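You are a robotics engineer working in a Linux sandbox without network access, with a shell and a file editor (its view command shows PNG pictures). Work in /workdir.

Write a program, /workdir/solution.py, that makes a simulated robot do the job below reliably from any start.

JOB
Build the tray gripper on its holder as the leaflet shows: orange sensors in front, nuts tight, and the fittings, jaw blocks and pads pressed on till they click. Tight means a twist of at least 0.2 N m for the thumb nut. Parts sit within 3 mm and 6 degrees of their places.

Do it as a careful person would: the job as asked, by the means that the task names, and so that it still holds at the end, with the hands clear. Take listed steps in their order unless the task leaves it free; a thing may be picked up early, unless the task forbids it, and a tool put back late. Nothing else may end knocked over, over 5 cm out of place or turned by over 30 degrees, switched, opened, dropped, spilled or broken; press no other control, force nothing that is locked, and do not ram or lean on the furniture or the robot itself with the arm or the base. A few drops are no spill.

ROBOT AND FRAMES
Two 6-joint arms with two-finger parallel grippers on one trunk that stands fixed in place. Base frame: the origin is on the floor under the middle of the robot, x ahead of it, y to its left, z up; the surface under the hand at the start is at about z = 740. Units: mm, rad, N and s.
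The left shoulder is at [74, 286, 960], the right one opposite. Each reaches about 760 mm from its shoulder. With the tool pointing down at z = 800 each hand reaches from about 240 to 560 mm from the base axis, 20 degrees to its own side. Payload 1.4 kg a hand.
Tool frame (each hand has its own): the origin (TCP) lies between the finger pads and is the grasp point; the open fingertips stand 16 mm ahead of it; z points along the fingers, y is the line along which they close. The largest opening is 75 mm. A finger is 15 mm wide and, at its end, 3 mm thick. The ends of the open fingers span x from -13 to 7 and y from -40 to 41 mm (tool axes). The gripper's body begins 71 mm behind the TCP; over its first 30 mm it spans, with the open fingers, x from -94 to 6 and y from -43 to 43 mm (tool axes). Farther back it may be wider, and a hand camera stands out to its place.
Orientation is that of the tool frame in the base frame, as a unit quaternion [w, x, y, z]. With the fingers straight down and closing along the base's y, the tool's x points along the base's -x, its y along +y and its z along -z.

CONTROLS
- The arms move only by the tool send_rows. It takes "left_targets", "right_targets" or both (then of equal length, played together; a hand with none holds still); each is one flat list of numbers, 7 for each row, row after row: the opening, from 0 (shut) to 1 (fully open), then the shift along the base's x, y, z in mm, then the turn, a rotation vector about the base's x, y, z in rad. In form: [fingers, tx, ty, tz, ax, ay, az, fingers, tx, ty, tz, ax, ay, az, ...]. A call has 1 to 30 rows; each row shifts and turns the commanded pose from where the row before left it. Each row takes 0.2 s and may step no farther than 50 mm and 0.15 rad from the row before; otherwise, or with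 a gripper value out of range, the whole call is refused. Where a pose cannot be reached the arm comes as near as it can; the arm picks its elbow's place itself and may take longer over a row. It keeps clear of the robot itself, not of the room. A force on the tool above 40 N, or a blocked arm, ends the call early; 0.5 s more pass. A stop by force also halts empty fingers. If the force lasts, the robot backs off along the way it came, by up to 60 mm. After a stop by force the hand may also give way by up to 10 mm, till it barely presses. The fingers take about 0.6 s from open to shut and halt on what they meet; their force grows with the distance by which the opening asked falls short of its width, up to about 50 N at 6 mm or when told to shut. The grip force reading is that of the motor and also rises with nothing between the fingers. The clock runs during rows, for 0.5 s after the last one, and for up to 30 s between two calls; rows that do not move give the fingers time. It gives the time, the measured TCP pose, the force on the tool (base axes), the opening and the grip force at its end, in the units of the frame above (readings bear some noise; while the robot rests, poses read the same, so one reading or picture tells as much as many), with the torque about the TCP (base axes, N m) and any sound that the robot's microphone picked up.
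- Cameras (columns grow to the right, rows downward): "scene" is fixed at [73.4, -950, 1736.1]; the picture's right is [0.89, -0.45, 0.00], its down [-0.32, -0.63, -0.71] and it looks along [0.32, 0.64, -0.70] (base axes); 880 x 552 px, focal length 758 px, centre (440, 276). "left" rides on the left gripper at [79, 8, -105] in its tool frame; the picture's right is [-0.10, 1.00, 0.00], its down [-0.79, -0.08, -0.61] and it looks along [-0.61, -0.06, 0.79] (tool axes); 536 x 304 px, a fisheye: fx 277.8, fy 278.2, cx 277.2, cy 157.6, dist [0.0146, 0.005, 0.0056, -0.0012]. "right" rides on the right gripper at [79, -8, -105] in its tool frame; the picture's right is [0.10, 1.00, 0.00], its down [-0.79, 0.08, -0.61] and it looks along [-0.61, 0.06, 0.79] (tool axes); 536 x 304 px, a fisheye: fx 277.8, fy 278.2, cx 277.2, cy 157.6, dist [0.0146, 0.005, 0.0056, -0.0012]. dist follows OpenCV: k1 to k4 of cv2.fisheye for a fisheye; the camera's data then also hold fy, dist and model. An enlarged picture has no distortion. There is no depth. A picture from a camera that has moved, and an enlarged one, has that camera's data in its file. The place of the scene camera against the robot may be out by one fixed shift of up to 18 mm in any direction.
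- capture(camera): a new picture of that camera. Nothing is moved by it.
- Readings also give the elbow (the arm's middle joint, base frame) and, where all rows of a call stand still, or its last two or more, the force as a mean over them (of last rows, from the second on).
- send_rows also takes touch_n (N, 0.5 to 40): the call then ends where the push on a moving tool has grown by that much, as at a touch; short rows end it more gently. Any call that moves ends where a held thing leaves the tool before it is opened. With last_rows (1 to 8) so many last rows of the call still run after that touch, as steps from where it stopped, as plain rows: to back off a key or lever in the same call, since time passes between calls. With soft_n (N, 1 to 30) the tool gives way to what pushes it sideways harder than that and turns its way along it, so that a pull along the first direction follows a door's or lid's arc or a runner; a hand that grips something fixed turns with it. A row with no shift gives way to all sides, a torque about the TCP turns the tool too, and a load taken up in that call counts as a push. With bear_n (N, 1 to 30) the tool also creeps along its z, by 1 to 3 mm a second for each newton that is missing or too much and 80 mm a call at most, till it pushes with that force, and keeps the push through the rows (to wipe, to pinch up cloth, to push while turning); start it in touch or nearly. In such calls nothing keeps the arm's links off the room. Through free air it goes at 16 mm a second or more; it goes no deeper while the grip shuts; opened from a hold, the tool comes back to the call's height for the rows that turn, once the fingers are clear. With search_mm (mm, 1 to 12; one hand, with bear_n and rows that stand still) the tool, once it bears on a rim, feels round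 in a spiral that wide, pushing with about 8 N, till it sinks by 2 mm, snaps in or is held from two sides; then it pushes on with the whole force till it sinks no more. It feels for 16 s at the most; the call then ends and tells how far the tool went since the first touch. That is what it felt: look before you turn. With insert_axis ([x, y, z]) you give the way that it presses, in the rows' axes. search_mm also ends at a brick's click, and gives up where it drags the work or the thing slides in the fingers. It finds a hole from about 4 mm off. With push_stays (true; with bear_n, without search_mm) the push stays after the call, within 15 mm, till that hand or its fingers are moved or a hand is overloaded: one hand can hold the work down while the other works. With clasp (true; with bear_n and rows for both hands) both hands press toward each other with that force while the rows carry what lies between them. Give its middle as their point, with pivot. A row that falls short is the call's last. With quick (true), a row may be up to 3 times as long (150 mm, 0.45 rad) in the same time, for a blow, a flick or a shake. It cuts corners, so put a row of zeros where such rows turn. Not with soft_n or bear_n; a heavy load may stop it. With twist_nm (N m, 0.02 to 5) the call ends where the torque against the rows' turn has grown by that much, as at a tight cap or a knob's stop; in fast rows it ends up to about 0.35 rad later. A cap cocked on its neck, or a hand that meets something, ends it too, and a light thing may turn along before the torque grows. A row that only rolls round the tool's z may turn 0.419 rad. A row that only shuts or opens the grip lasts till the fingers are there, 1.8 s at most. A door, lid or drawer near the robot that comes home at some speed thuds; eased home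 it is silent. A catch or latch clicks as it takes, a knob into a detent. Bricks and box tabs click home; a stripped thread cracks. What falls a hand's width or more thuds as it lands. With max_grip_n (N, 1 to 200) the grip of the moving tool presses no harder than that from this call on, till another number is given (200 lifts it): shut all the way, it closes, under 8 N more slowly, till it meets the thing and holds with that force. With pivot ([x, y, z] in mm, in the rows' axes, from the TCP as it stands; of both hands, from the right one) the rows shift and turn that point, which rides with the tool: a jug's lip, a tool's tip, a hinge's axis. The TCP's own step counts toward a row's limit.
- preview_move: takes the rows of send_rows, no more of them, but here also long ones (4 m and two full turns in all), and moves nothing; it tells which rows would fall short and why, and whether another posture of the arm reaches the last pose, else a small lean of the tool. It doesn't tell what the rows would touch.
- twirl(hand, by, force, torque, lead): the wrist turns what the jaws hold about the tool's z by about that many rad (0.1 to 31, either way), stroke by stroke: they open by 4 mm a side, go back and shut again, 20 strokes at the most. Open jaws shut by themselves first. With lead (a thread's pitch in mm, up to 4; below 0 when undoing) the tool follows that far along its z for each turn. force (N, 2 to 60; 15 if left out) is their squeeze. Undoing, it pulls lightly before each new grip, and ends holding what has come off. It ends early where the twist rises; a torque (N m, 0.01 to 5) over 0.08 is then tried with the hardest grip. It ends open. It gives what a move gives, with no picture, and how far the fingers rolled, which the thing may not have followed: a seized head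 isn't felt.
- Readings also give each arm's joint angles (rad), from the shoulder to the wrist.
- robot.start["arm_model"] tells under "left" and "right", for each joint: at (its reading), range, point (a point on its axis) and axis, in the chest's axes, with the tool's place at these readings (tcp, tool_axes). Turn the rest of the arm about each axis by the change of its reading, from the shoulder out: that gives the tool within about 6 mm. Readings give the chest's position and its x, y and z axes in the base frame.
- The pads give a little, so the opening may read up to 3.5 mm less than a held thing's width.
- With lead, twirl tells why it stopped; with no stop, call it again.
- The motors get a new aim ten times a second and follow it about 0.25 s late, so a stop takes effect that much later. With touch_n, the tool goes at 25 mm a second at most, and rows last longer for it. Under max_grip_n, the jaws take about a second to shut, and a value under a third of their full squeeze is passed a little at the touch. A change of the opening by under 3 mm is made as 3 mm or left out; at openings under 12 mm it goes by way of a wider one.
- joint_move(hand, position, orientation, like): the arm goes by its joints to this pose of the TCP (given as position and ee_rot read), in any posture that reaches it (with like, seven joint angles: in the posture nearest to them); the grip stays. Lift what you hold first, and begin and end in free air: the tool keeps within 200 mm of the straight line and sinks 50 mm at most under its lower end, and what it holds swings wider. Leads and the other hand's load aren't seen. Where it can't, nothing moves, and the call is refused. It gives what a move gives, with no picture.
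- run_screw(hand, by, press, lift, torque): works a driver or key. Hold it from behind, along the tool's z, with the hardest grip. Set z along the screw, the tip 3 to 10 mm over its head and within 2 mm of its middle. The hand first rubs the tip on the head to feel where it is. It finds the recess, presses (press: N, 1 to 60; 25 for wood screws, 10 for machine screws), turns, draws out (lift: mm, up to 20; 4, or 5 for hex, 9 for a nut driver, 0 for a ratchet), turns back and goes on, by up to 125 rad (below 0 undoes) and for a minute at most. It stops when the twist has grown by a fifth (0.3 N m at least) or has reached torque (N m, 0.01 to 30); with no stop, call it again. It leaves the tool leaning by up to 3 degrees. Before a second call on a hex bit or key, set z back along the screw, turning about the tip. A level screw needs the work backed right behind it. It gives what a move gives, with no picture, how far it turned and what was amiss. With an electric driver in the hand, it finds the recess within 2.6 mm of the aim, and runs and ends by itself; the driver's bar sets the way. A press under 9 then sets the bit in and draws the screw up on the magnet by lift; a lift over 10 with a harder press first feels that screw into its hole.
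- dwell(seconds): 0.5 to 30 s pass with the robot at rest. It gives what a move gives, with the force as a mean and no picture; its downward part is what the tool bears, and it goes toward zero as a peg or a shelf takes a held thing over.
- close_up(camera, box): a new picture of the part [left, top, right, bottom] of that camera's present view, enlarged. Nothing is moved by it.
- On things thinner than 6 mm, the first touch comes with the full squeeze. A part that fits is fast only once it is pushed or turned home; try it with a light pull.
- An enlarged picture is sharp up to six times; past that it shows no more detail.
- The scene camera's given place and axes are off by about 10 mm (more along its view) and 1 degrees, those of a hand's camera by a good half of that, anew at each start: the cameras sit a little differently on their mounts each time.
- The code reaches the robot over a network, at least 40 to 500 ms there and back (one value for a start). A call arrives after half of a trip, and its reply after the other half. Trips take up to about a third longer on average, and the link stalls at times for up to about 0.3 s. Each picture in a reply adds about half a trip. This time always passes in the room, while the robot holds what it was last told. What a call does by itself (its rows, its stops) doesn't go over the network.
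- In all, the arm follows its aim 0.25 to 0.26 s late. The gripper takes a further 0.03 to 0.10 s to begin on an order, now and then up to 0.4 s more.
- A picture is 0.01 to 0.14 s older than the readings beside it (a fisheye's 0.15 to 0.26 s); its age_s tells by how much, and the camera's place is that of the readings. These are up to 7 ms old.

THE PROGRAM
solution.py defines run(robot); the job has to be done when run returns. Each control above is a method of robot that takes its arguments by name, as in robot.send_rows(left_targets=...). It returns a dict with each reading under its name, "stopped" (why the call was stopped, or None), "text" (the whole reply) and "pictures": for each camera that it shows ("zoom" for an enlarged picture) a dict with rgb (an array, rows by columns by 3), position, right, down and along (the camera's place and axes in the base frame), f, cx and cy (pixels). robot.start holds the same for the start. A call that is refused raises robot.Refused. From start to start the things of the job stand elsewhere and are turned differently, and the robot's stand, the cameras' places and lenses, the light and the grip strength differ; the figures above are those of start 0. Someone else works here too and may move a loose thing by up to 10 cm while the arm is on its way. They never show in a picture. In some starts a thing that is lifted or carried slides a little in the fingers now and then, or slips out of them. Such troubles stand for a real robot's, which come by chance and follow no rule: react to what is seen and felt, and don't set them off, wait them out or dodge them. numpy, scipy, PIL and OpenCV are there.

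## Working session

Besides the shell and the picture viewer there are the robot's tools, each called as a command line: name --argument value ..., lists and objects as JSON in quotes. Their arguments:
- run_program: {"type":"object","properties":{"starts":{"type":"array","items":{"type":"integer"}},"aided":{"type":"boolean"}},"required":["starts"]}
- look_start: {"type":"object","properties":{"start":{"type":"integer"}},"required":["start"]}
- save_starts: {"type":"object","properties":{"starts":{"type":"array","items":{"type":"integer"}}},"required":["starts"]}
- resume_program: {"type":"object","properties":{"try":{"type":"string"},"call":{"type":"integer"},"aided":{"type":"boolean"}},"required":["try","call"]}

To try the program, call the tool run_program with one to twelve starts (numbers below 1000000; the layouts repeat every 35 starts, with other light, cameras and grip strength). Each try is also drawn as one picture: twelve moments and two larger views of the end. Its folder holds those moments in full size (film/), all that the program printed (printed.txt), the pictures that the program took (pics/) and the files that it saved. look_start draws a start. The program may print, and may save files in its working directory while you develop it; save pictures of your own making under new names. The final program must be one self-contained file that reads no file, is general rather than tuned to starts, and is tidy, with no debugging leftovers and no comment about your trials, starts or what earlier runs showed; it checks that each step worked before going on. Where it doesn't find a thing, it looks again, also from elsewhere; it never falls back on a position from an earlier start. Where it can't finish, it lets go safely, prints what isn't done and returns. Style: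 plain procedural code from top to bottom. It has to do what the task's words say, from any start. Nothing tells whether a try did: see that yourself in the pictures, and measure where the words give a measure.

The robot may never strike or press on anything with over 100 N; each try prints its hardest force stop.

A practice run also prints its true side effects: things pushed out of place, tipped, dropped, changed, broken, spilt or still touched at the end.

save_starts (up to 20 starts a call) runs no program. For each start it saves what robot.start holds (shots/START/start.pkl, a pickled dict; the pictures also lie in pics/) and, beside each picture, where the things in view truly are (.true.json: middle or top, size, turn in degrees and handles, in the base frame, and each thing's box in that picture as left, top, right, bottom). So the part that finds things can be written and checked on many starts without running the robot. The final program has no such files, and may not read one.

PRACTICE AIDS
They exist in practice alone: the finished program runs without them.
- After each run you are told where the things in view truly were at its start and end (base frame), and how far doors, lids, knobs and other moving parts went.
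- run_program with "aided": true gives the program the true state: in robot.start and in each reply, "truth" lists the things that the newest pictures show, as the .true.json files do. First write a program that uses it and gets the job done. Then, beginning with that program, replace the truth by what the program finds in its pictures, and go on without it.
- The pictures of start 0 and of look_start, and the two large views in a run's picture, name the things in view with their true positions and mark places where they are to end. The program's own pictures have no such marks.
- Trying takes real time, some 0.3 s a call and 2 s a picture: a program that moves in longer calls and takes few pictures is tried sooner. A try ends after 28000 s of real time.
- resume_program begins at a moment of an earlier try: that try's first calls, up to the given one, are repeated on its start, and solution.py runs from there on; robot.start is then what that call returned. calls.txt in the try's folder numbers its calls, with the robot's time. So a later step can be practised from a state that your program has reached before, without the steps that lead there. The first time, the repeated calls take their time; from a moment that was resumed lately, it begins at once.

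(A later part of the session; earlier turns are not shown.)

run_program --starts '[22,21,57]' --aided true

```text
start 22: the program ran to its end; ended at 257 s after 125 calls; force stops 0; side effects: grip finger is still touched; picture: runs/032_start22/film.png
truly, at the start (base frame, mm): adapter plate middle [642.0, 61.0, 745.0], turned 83.0 degrees; gripper head middle [488.0, 446.0, 760.0], turned -101.0 degrees; dowel pin middle [616.0, 186.0, 755.0], turned 126.0 degrees; finger plate middle [590.0, -93.0, 799.0], turned -90.0 degrees; lock pin middle [535.0, -224.0, 764.0], turned 90.0 degrees; tray sensor middle [401.0, -204.0, 768.0], turned -90.0 degrees; rubber buffer middle [514.0, -336.0, 757.0], turned 138.0 degrees; dowel pin middle [388.0, -351.0, 755.0], turned 21.0 degrees; finger plate middle [590.0, -136.0, 799.0], turned -90.0 degrees; lock pin middle [535.0, -276.0, 764.0], turned 90.0 degrees; tray sensor middle [449.0, -204.0, 768.0], turned -90.0 degrees; rubber buffer middle [373.0, -83.0, 756.0], turned -135.0 degrees; thumb nut middle [462.0, 151.0, 747.0], turned -103.0 degrees; air fitting middle [401.0, -156.0, 763.0], turned -90.0 degrees; jaw block middle [547.0, 271.0, 756.0], turned -64.0 degrees; finger pad middle [746.0, -95.0, 749.0], turned 7.0 degrees
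truly, at the end (base frame, mm): adapter plate middle [642.0, 61.0, 745.0], turned 83.0 degrees; gripper head middle [488.0, 446.0, 760.0], turned -101.0 degrees; dowel pin middle [616.0, 186.0, 755.0], turned 126.0 degrees; finger plate middle [414.0, 287.0, 742.0], turned 50.0 degrees; lock pin middle [535.0, -224.0, 764.0], turned 90.0 degrees; tray sensor middle [401.0, -204.0, 768.0], turned -90.0 degrees; rubber buffer middle [514.0, -336.0, 757.0], turned 138.0 degrees; dowel pin middle [388.0, -351.0, 755.0], turned 21.0 degrees; finger plate middle [303.0, 374.0, 960.0], turned -119.0 degrees; lock pin middle [535.0, -276.0, 764.0], turned 90.0 degrees; tray sensor middle [449.0, -204.0, 768.0], turned -90.0 degrees; rubber buffer middle [373.0, -83.0, 756.0], turned -135.0 degrees; thumb nut middle [462.0, 151.0, 747.0], turned -103.0 degrees; air fitting middle [401.0, -156.0, 763.0], turned -90.0 degrees; jaw block middle [547.0, 271.0, 756.0], turned -64.0 degrees; finger pad middle [504.0, -39.0, 749.0], turned -90.0 degrees
missing []
real 523 s, clock 257, calls 125, pics 46

start 21: the program ran to its end; ended at 133 s after 73 calls; force stops 0; side effects: none; picture: runs/032_start21/film.png
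truly, at the start (base frame, mm): adapter plate middle [505.0, 107.0, 745.0], turned 77.0 degrees; gripper head middle [420.0, 119.0, 760.0], turned 86.0 degrees; dowel pin middle [481.0, -187.0, 755.0], turned 63.0 degrees; finger plate middle [590.0, -243.0, 799.0], turned -90.0 degrees; lock pin middle [535.0, -374.0, 764.0], turned 90.0 degrees; tray sensor middle [401.0, -354.0, 768.0], turned -90.0 degrees; rubber buffer middle [596.0, -519.0, 757.0], turned -16.0 degrees; dowel pin middle [348.0, -144.0, 755.0], turned 112.0 degrees; finger plate middle [590.0, -287.0, 799.0], turned -90.0 degrees; lock pin middle [535.0, -426.0, 764.0], turned 90.0 degrees; tray sensor middle [449.0, -354.0, 768.0], turned -90.0 degrees; rubber buffer middle [662.0, -396.0, 756.0], turned 55.0 degrees; thumb nut middle [395.0, -45.0, 747.0], turned -11.0 degrees; air fitting middle [401.0, -306.0, 763.0], turned -90.0 degrees; jaw block middle [623.0, 122.0, 752.0], turned -96.0 degrees; finger pad middle [655.0, -330.0, 749.0], turned -102.0 degrees
truly, at the end (base frame, mm): adapter plate middle [505.0, 107.0, 745.0], turned 77.0 degrees; gripper head middle [420.0, 119.0, 760.0], turned 86.0 degrees; dowel pin middle [481.0, -187.0, 755.0], turned 63.0 degrees; finger plate middle [413.0, 321.0, 772.0], turned 1.0 degrees; lock pin middle [535.0, -374.0, 764.0], turned 90.0 degrees; tray sensor middle [401.0, -354.0, 768.0], turned -90.0 degrees; rubber buffer middle [596.0, -519.0, 757.0], turned -16.0 degrees; dowel pin middle [348.0, -144.0, 755.0], turned 112.0 degrees; finger plate middle [590.0, -287.0, 799.0], turned -90.0 degrees; lock pin middle [535.0, -426.0, 764.0], turned 90.0 degrees; tray sensor middle [449.0, -354.0, 768.0], turned -90.0 degrees; rubber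 buffer middle [662.0, -396.0, 756.0], turned 55.0 degrees; thumb nut middle [395.0, -45.0, 747.0], turned -11.0 degrees; air fitting middle [401.0, -306.0, 763.0], turned -90.0 degrees; jaw block middle [623.0, 122.0, 752.0], turned -96.0 degrees; finger pad middle [655.0, -330.0, 749.0], turned -102.0 degrees
missing []
real 224 s, clock 133, calls 73, pics 35

start 57: the program ran to its end; ended at 213 s after 97 calls; force stops 0; side effects: grip finger is still touched; picture: runs/032_start57/film.png
truly, at the start (base frame, mm): adapter plate middle [642.0, 61.0, 745.0], turned 83.0 degrees; gripper head middle [488.0, 446.0, 760.0], turned -101.0 degrees; dowel pin middle [616.0, 186.0, 755.0], turned 126.0 degrees; finger plate middle [590.0, -93.0, 799.0], turned -90.0 degrees; lock pin middle [535.0, -224.0, 764.0], turned 90.0 degrees; tray sensor middle [401.0, -204.0, 768.0], turned -90.0 degrees; rubber buffer middle [514.0, -336.0, 757.0], turned 138.0 degrees; dowel pin middle [388.0, -351.0, 755.0], turned 21.0 degrees; finger plate middle [590.0, -136.0, 799.0], turned -90.0 degrees; lock pin middle [535.0, -276.0, 764.0], turned 90.0 degrees; tray sensor middle [449.0, -204.0, 768.0], turned -90.0 degrees; rubber buffer middle [373.0, -83.0, 756.0], turned -135.0 degrees; thumb nut middle [462.0, 151.0, 747.0], turned -103.0 degrees; air fitting middle [401.0, -156.0, 763.0], turned -90.0 degrees; jaw block middle [547.0, 271.0, 756.0], turned -64.0 degrees; finger pad middle [746.0, -95.0, 749.0], turned 7.0 degrees
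truly, at the end (base frame, mm): adapter plate middle [642.0, 61.0, 745.0], turned 83.0 degrees; gripper head middle [488.0, 446.0, 760.0], turned -101.0 degrees; dowel pin middle [616.0, 186.0, 755.0], turned 126.0 degrees; finger plate middle [414.0, 286.0, 742.0], turned 50.0 degrees; lock pin middle [535.0, -224.0, 764.0], turned 90.0 degrees; tray sensor middle [401.0, -204.0, 768.0], turned -90.0 degrees; rubber buffer middle [514.0, -336.0, 757.0], turned 138.0 degrees; dowel pin middle [388.0, -351.0, 755.0], turned 21.0 degrees; finger plate middle [304.0, 373.0, 969.0], turned -119.0 degrees; lock pin middle [535.0, -276.0, 764.0], turned 90.0 degrees; thumb nut middle [462.0, 151.0, 747.0], turned -103.0 degrees; air fitting middle [401.0, -156.0, 763.0], turned -90.0 degrees; jaw block middle [547.0, 271.0, 756.0], turned -64.0 degrees; finger pad middle [746.0, -95.0, 749.0], turned 7.0 degrees; thumb nut middle [398.0, 169.0, 747.0], turned 9.0 degrees; air fitting middle [449.0, -156.0, 763.0], turned -90.0 degrees
missing []
real 385 s, clock 212, calls 97, pics 47
```

```bash
cd /workdir; ls runs | tail -20; wc -l src/*
```

```text
028_start89
029_start20
029_start21
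029_start22
029_start23
029_start24
029_start25
029_start26
029_start27
029_start28
029_start29
029_start30
029_start31
030_start27
030_start31
031_start22
031_start24
032_start21
032_start22
032_start57
   107 src/10_frames.py
   211 src/20_shapes.py
   116 src/25_parts.py
    65 src/30_arm.py
   183 src/40_filter.py
   546 src/50_vision.py
   141 src/55_fallen.py
   475 src/60_plan.py
   302 src/70_motion.py
   527 src/80_work.py
   163 src/90_run.py
  2836 total
```

```bash
cd /workdir; cat dev/e5.py; grep -v "  fit " runs/032_start57/log.txt | cut -c1-220 | tail -150
```

```text
D['pics']=130
trace('free_up');trace('clear_round');trace('in_the_way',after=lambda r,t:_leg(*r) if r else '')
trace('plan_nudge',after=lambda r,*a:f"{r[0]['name']} {tdesc(r[1])} tip {apply(r[1],16*Z).round()} way {r[2].round()} from {middle(a[0]).round()} {desc(pose(a[0]))}" if r else '')
def main():
    global install,make_fast,pushes
    survey();H=things('holder')[0]
    def install(arm,step): return put_away(arm,False)
    def make_fast(t,s): return True
    def fit(kind):
        step=[s for s in world['steps'] if s['kind']==kind][0];step.update(on=H,seat=step['place']);fit_part(step)
    far=min(things('pad'),key=lambda t:abs(middle(t)[1]+95))
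    fake=new_thing('buffer');world['things'].append(fake);put(fake,None,resting('buffer',np.eye(4),*(pose(H)[:2,3]+[113,-165])),np.eye(6)*1e-6);fake['done']=True
    clear_round(fake)
    if pose(H)[1,3]>50:
        put(fake,None,resting('buffer',np.eye(4),*(pose(H)[:2,3]+[113,-260])),np.eye(6)*1e-6);clear_round(fake);world['things'].remove(fake)
        for t in things('pad'): t['done']=t is not far
        fit('pad')
    else:
        world['things'].remove(fake)
        for t in things('plate'): t['done']=t['on'] is not None
        fit('plate')
 138.6 c43    < travel True 
 138.6 c43   < go_and_see left 
 141.8 c44   PIC 29 l fish
 155.9 c45   PIC 30 l zoom f749
 156.1 c45   > find_fallen pic pad list
 161.7 c45   < find_fallen False 
 168.3 c46   PIC 31 l zoom f697
 168.4 c46   > find_fallen pic pad list
 174.0 c46   < find_fallen False 
 174.0 c46   > go_and_see arr list
 174.2 c46    > travel left [579.4 306.4 849.5] yaw161.7 tilt157.4 75
 181.1 c47     send_ l n10 o75 [178.3 226.3 -29.8]  -> t107.2 [583.7, 308.1, 850.5] F [-0.8, -0.1, 0.1] T [0.0, -0.02, 0.01] gap 75.0 0.0  
 181.1 c47    < travel True 
 181.1 c47   < go_and_see left 
 184.2 c48   PIC 32 l fish
 200.4 c49   PIC 33 l zoom f613
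 200.5 c49   > find_fallen pic pad list
 206.0 c49   < find_fallen False 
 213.5 c50   PIC 34 l zoom f583
 213.6 c50   > find_fallen pic pad list
 219.2 c50   < find_fallen False 
 219.2 c50  < survey None 
 219.2 c50  > clear_round buffer
 219.2 c50   > in_the_way buffer
 220.7 c50   < in_the_way tuple [593. -92. 799.] cost31.3 left w64.0 sl0 sk0,0 t80s0>t-9s0 [434.8 339.7 742. ] yaw-20.0 tilt90.0
 220.7 c50   > take plate leg
 220.7 c50    > travel left [592.8 -35.7 842.5] yaw90.0 tilt100.4 74.0
 230.0 c51     send_ l n18 o74 [   5.7 -343.4   -2.5]  -> t133.6 [587.8, -35.0, 848.9] F [-1.8, 0.5, 1.1] T [0.01, 0.01, 0.02] gap 75.0 0.1  
 230.0 c51    < travel True 
 233.2 c52    PIC 35 l zoom f765
 235.2 c53    send_ l n6 o74 [ -2.3 -39.6  -5.8]  -> t136.1 [584.8, -75.5, 843.3] F [-1.4, -0.1, 1.5] T [0.04, -0.01, 0.01] gap 75.0 0.0  
 237.6 c54    PIC 36 l zoom f677
 238.9 c55    send_ l n2 o74 [-0.4 -2.  -0.5]  -> t137.8 [584.3, -77.7, 840.0] F [0.8, -0.3, -0.5] T [0.03, 0.02, -0.06] gap 75.0 0.0  
 239.9 c56    send_ l n2 o74 [1.8 0.5 2.5]  -> t138.9 [587.7, -77.7, 845.6] F [-1.4, 0.0, 0.7] T [-0.01, -0.01, 0.01] gap 75.0 0.1  
 242.0 c57    send_ l n1 o0 [0. 0. 0.]  -> t140.4 [587.6, -77.3, 845.1] F [-1.5, 1.4, 0.7] T [-0.01, -0.02, -0.03] gap 63.2 50.0  
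 244.2 c58    send_ l n4 o0 [-0.3 -0.6 32. ]  -> t141.8 [586.6, -78.3, 872.7] F [1.2, -0.9, -1.1] T [0.01, -0.02, -0.03] gap 63.2 49.9  
 244.2 c58    > check_load left [591.57 -77.14 865.59] left
 247.2 c59     PIC 37 l zoom f674
 247.3 c59    < check_load True 
 247.3 c59   < take True 
 247.3 c59   > set_down left [434.8 339.7 742. ] yaw-20.0 tilt90.0
 247.3 c59    > travel left [403.5 253.3 788. ] yaw69.3 tilt171.5
 258.7 c60     send_ l n30 o0 [-162.   317.1  -65.6]  -> t149.2 [424.2, 238.8, 811.9] F [1.0, -0.9, -1.8] T [-0.06, 0.02, -0.02] gap 63.2 50.3  
 260.9 c61     send_ l n4 o0 [-26.1  10.5 -21.7]  -> t150.7 [398.2, 249.4, 788.8] F [0.7, 0.6, -0.6] T [-0.03, 0.02, -0.04] gap 63.2 49.8  
 260.9 c61    < travel True 
 260.9 c61    > check_load left [434.81 339.68 742.  ] left
 263.8 c62     PIC 38 l zoom f667
 263.9 c62    < check_load True 
 266.8 c63    send_ l n4 o0 [  1.3   1.  -30.1]  -> t152.8 [398.7, 251.0, 757.7] F [-0.9, -0.8, 0.3] T [-0.03, 0.06, -0.01] gap 63.2 50.4  
 268.9 c64    send_ l n4 o0 [ 0.  0. -9.] {'touch_n': 4} -> t154.1 [399.3, 250.4, 756.1] F [-0.7, 1.1, 2.3] T [-0.07, -0.07, -0.03] gap 63.2 49.8 row 4: TOUCH 
 270.1 c65    send_ l n1 o74 [0. 0. 0.]  -> t155.1 [399.5, 250.4, 756.3] F [-0.5, -1.1, 0.8] T [-0.01, 0.01, 0.03] gap 74.1 0.0  
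 271.5 c66    send_ l n5 o74 [-2.7 -5.9 41.4]  -> t156.8 [395.8, 243.7, 796.6] F [-0.9, 0.9, -1.0] T [-0.02, -0.03, -0.01] gap 74.1 0.1  
 271.5 c66   < set_down True 
 271.5 c66  < clear_round True 
 271.5 c66  > clear_round buffer
 271.5 c66   > in_the_way buffer
 272.1 c66   < in_the_way tuple [ 592. -135.  799.] cost10.3 left w4.0 sl1 sk0,0 t63s1>t63s0 final
 272.1 c66   > take plate leg
 272.1 c66    > travel left [ 521.7 -133.8  862. ] yaw-177.0 tilt116.9 14.0
 273.6 c67     send_ l n1 o14 [0. 0. 0.]  -> t158.6 [396.6, 243.6, 797.2] F [0.2, -0.2, 0.4] T [-0.01, -0.03, -0.01] gap 14.3 0.1  
 278.7 c68     send_ l n24 o14 [ 123.9 -383.9   70.6]  -> t164.1 [520.9, -140.4, 867.9] F [-1.0, 0.4, 0.5] T [0.0, 0.0, 0.01] gap 14.3 0.0  
 278.7 c68    < travel True 
 280.8 c69    PIC 39 l zoom f767
 282.6 c70    send_ l n5 o14 [ 35.4   0.8 -17.4]  -> t166.4 [556.7, -138.9, 852.3] F [-2.1, 3.2, 1.1] T [-0.03, -0.01, -0.01] gap 14.3 0.0  
 284.8 c71    PIC 40 l zoom f703
 286.0 c72    send_ l n2 o14 [ 3.1  1.6 -3. ]  -> t168.1 [558.3, -138.5, 847.8] F [-1.0, 1.1, 0.0] T [0.0, -0.01, -0.01] gap 14.3 0.1  
 287.0 c73    send_ l n2 o14 [1.1 0.4 0.9]  -> t169.1 [559.8, -137.2, 847.9] F [-0.6, 0.3, 0.5] T [0.02, -0.02, 0.04] gap 14.3 0.1  
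 288.5 c74    send_ l n1 o0 [0. 0. 0.]  -> t170.2 [559.6, -137.5, 848.1] F [0.3, -0.1, 0.3] T [0.01, 0.0, 0.03] gap 3.4 49.8  
 291.1 c75    send_ l n4 o0 [ 0.1  1.4 32. ]  -> t171.6 [558.6, -135.8, 876.3] F [-1.1, 1.4, -1.5] T [-0.01, 0.03, -0.03] gap 3.4 50.2  
 291.1 c75    > check_load left [ 557.75 -132.12  869.55] left
 293.6 c76     PIC 41 l zoom f663
 293.8 c76    < check_load True 
 293.8 c76   < take True 
 293.8 c76   > put_away left False
 293.8 c76   < put_away False 
 293.8 c76  < clear_round True 
 293.8 c76  SNAP call 75
 293.8 c76  > fit_part pad
 293.9 c76   > go_and_see arr list
 294.0 c76    > travel right [ 440.8 -318.3  853.2] yaw151.4 tilt158.8 75
 294.0 c76     > travel left None
 307.0 c77      send_ l n30 o0 [-130.3  511.9  107.7]  -> t179.2 [429.8, 377.3, 988.1] F [1.6, 0.4, -0.4] T [0.0, 0.0, -0.01] gap 3.4 49.4  
 312.2 c78      send_ l n9 o0 [-137.8   20.4   30.9]  -> t181.7 [292.3, 396.1, 1018.9] F [0.3, -0.3, -0.1] T [0.01, 0.03, -0.02] gap 3.4 50.3  
 312.2 c78     < travel True 
 317.7 c79     send_ r n13 o75 [ 152.9   74.4 -161.2]  -> t184.9 [439.6, -319.1, 846.9] F [-0.6, -0.2, 0.2] T [0.02, 0.0, -0.02] gap 75.0 0.0  
 317.7 c79    < travel True 
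 317.7 c79   < go_and_see right 
 320.3 c80   PIC 42 r fish
 323.2 c81   PIC 43 r zoom f1150
 323.4 c81   > settle pic pad pic
 323.4 c81   < settle None [ 759.  -222.7  740. ] yaw6.8 tilt0.1 mid [ 759.  -222.7  749.3] n70 e0.99 c1.00 sc0.38
 323.5 c81   > next_leg pad arr
 324.1 c81   < next_leg tuple [ 759. -223.  749.] cost9.4 right w16.0 sl1 sk12,15 t53s12>t54s0 final
 324.1 c81   > take pad leg
 324.1 c81    > travel right [ 689.2 -235.4  785.7] yaw-143.1 tilt126.6 46.68
 327.0 c82     send_ r n1 o47 [0. 0. 0.]  -> t188.2 [440.5, -319.5, 847.2] F [-0.4, 0.4, 0.2] T [0.0, 0.03, 0.0] gap 47.1 0.0  
 332.8 c83     send_ r n14 o47 [253.   81.4 -64.9]  -> t191.6 [692.8, -236.8, 784.7] F [-0.9, -0.9, 0.3] T [0.01, -0.04, 0.04] gap 47.1 0.0  
 332.8 c83    < travel True 
 335.5 c84    PIC 44 r zoom f989
 339.0 c85    send_ r n6 o47 [ 30.9   9.8 -25.4]  -> t194.2 [725.7, -228.1, 760.6] F [-4.0, 0.8, 0.8] T [0.01, -0.08, -0.02] gap 47.1 0.0  
 341.2 c86    PIC 45 r zoom f1005
 343.7 c87    send_ r n2 o47 [ 0.4 -0.3 -1.3]  -> t195.9 [726.2, -227.3, 760.4] F [-1.7, -0.1, 0.2] T [0.03, -0.01, -0.02] gap 47.1 0.1  
 345.6 c88    send_ r n2 o47 [ 0.1 -0.2 -0.7]  -> t196.9 [726.0, -228.1, 758.0] F [-1.6, -0.7, 0.6] T [0.01, 0.05, 0.01] gap 47.1 0.2  
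 348.1 c89    send_ r n1 o0 [0. 0. 0.]  -> t198.1 [727.0, -227.4, 759.0] F [1.6, 0.3, 0.9] T [0.01, 0.04, 0.05] gap 15.5 49.8  
 350.9 c90    send_ r n3 o0 [-0.1 -0.1 29.9]  -> t199.4 [724.5, -228.5, 785.6] F [2.3, 1.0, -1.0] T [0.03, 0.01, -0.05] gap 15.5 50.2  
 350.9 c90    > check_load right [ 721.07 -227.7   786.65] right
 353.3 c91     PIC 46 r zoom f1000
 353.3 c91    < check_load True 
 353.3 c91   < take True 
 353.3 c91   > put_away right False
 353.4 c91    > set_down right [ 452.  -369.3  777. ] yaw90.0 tilt90.0
 353.4 c91     > travel right [ 451.8 -350.5  846.5] yaw-87.8 tilt146.5
 370.2 c92      send_ r n29 o0 [-272.3 -123.7   58.8]  -> t206.5 [451.3, -351.7, 844.3] F [-0.8, -0.1, 0.6] T [-0.03, -0.01, -0.02] gap 15.5 50.2  
 370.2 c92     < travel True 
 370.2 c92     > check_load right [ 452.  -369.3  777. ] right
 373.3 c93      PIC 47 r zoom f1008
 373.3 c93     < check_load True 
 377.0 c94     send_ r n3 o0 [  1.5  -0.4 -24.8]  -> t208.4 [453.2, -352.3, 820.5] F [1.2, 1.8, -0.6] T [-0.01, -0.03, -0.02] gap 15.5 50.0  
 380.6 c95     send_ r n4 o0 [ 0.  0. -9.] {'touch_n': 4} -> t209.9 [452.9, -353.1, 813.3] F [0.9, 0.6, 2.0] T [0.02, 0.02, 0.02] gap 15.5 49.8  
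 382.4 c96     send_ r n1 o26 [0. 0. 0.]  -> t210.9 [452.9, -353.3, 812.8] F [0.0, 0.9, 0.0] T [0.03, 0.01, -0.01] gap 26.4 0.1  
 385.2 c97     send_ r n5 o26 [-0.4 20.9 36.4]  -> t212.5 [452.2, -333.0, 846.6] F [-0.1, 0.4, 0.0] T [0.0, -0.02, 0.03] gap 26.4 0.0  
 385.2 c97    < set_down True 
 385.2 c97   < put_away True 
 385.2 c97  < fit_part True 
 385.2 c97  EST holder [532.4 101.7 740. ] yaw0.1 tilt0.0
 385.2 c97  EST rack [ 427.3 -179.   740. ] yaw0.0 tilt0.0
 385.2 c97  EST block [ 537.6 -249.2  740. ] yaw-179.8 tilt0.0
 385.2 c97  EST leaflet [717.1 212.3 740. ] yaw4.5 tilt0.0
 385.2 c97  EST stand [ 592.7 -113.4  740. ] yaw0.5 tilt0.0
 385.2 c97  TRUTH dowel [ 391.2 -350.3  740. ] yaw20.3 tilt0.0 err [3.2 0.7 0.3] true (388.0, -351.0, 755.0) 21.0 0
 385.2 c97  TRUTH dowel [618.8 188.1 740. ] yaw-9.7 tilt0.0 err [2.8 2.1 0.3] true (616.0, 186.0, 755.0) 126.0 0
 385.2 c97  TRUTH adapter [644.8  62.6 739.8] yaw173.6 tilt0.1 err [ 2.9  1.6 -0.2] true (642.0, 61.0, 745.0) 83.0 0
 385.2 c97  TRUTH head [490.2 448.2 740.2] yaw-10.5 tilt0.3 err [2.1 2.2 0.2] true (488.0, 446.0, 760.0) -101.0 0
 385.2 c97  TRUTH nut [400.3 170.5 740. ] yaw-96.0 tilt0.0 err [-61.7  19.5   0.5] true (462.0, 151.0, 747.0) -103.0 0
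 385.2 c97  TRUTH nut [464.9 152.4 740. ] yaw2.1 tilt0.0 err [2.9 1.4 0.5] true (462.0, 151.0, 747.0) -103.0 0
 385.2 c97  TRUTH fitting [ 403.2 -155.   746. ] yaw0.0 tilt0.0 err [ 2.2  1.  -0.1] true (401.0, -156.0, 763.0) -90.0 0
 385.2 c97  TRUTH fitting [ 451.2 -155.1  746.1] yaw0.0 tilt0.2 err [50.2  0.9 -0. ] true (401.0, -156.0, 763.0) -90.0 0
 385.2 c97  TRUTH jaw [634.3 423.6 751.9] yaw137.8 tilt90.2 err [ 76.5 140.7  -4.1] true (547.0, 271.0, 756.0) -64.0 0
 385.2 c97  TRUTH jaw [549.6 272.3 740. ] yaw-153.7 tilt0.3 err [ 2.5  1.4 -0. ] true (547.0, 271.0, 756.0) -64.0 0
 385.2 c97  TRUTH buffer [375.4 -81.8 740. ] yaw150.9 tilt0.0 err [2.4 1.2 0.5] true (373.0, -83.0, 756.0) -135.0 0
 385.2 c97  TRUTH buffer [ 516.3 -335.8  740. ] yaw73.3 tilt0.0 err [ 2.4  0.2 -0.5] true (514.0, -336.0, 757.0) 138.0 0
 385.2 c97  TRUTH sensor [ 403.3 -203.   745. ] yaw0.0 tilt0.0 err [2.2 1.  0.1] true (401.0, -204.0, 768.0) -90.0 0
 385.2 c97  TRUTH sensor [ 451.2 -203.   745.1] yaw0.0 tilt0.4 err [2.1 0.8 0.2] true (449.0, -204.0, 768.0) -90.0 0
 385.2 c97  TRUTH plate [287.7 371.7 918.1] yaw-32.0 tilt19.0 err [1.  3.2 1.1] true (304.0, 373.0, 969.0) -119.0 19
 385.2 c97  TRUTH plate [433.7 339.7 742. ] yaw-20.0 tilt90.0 err [0.9 2.  0. ] true (414.0, 286.0, 742.0) 50.0 90
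 385.2 c97  TRUTH pin [ 537.5 -243.5  763.8] yaw-179.8 tilt90.4 err [ 2.4  1.  -0.3] true (535.0, -224.0, 764.0) 90.0 92
 385.2 c97  TRUTH pin [ 537.5 -254.8  763.9] yaw-179.8 tilt90.9 err [ 2.6  0.7 -0.5] true (535.0, -276.0, 764.0) 90.0 92
 385.2 c97  TRUTH pad [749.8 -93.2 739.6] yaw96.4 tilt0.3 err [ 3.8  1.9 -0.1] true (746.0, -95.0, 749.0) 7.0 0
 385.2 c97  TRUTH pad [ 453.2 -370.   777. ] yaw90.0 tilt90.0 err [-292.8 -265.7   28. ] true (746.0, -95.0, 749.0) 7.0 0
 385.2 c97  missing []
```

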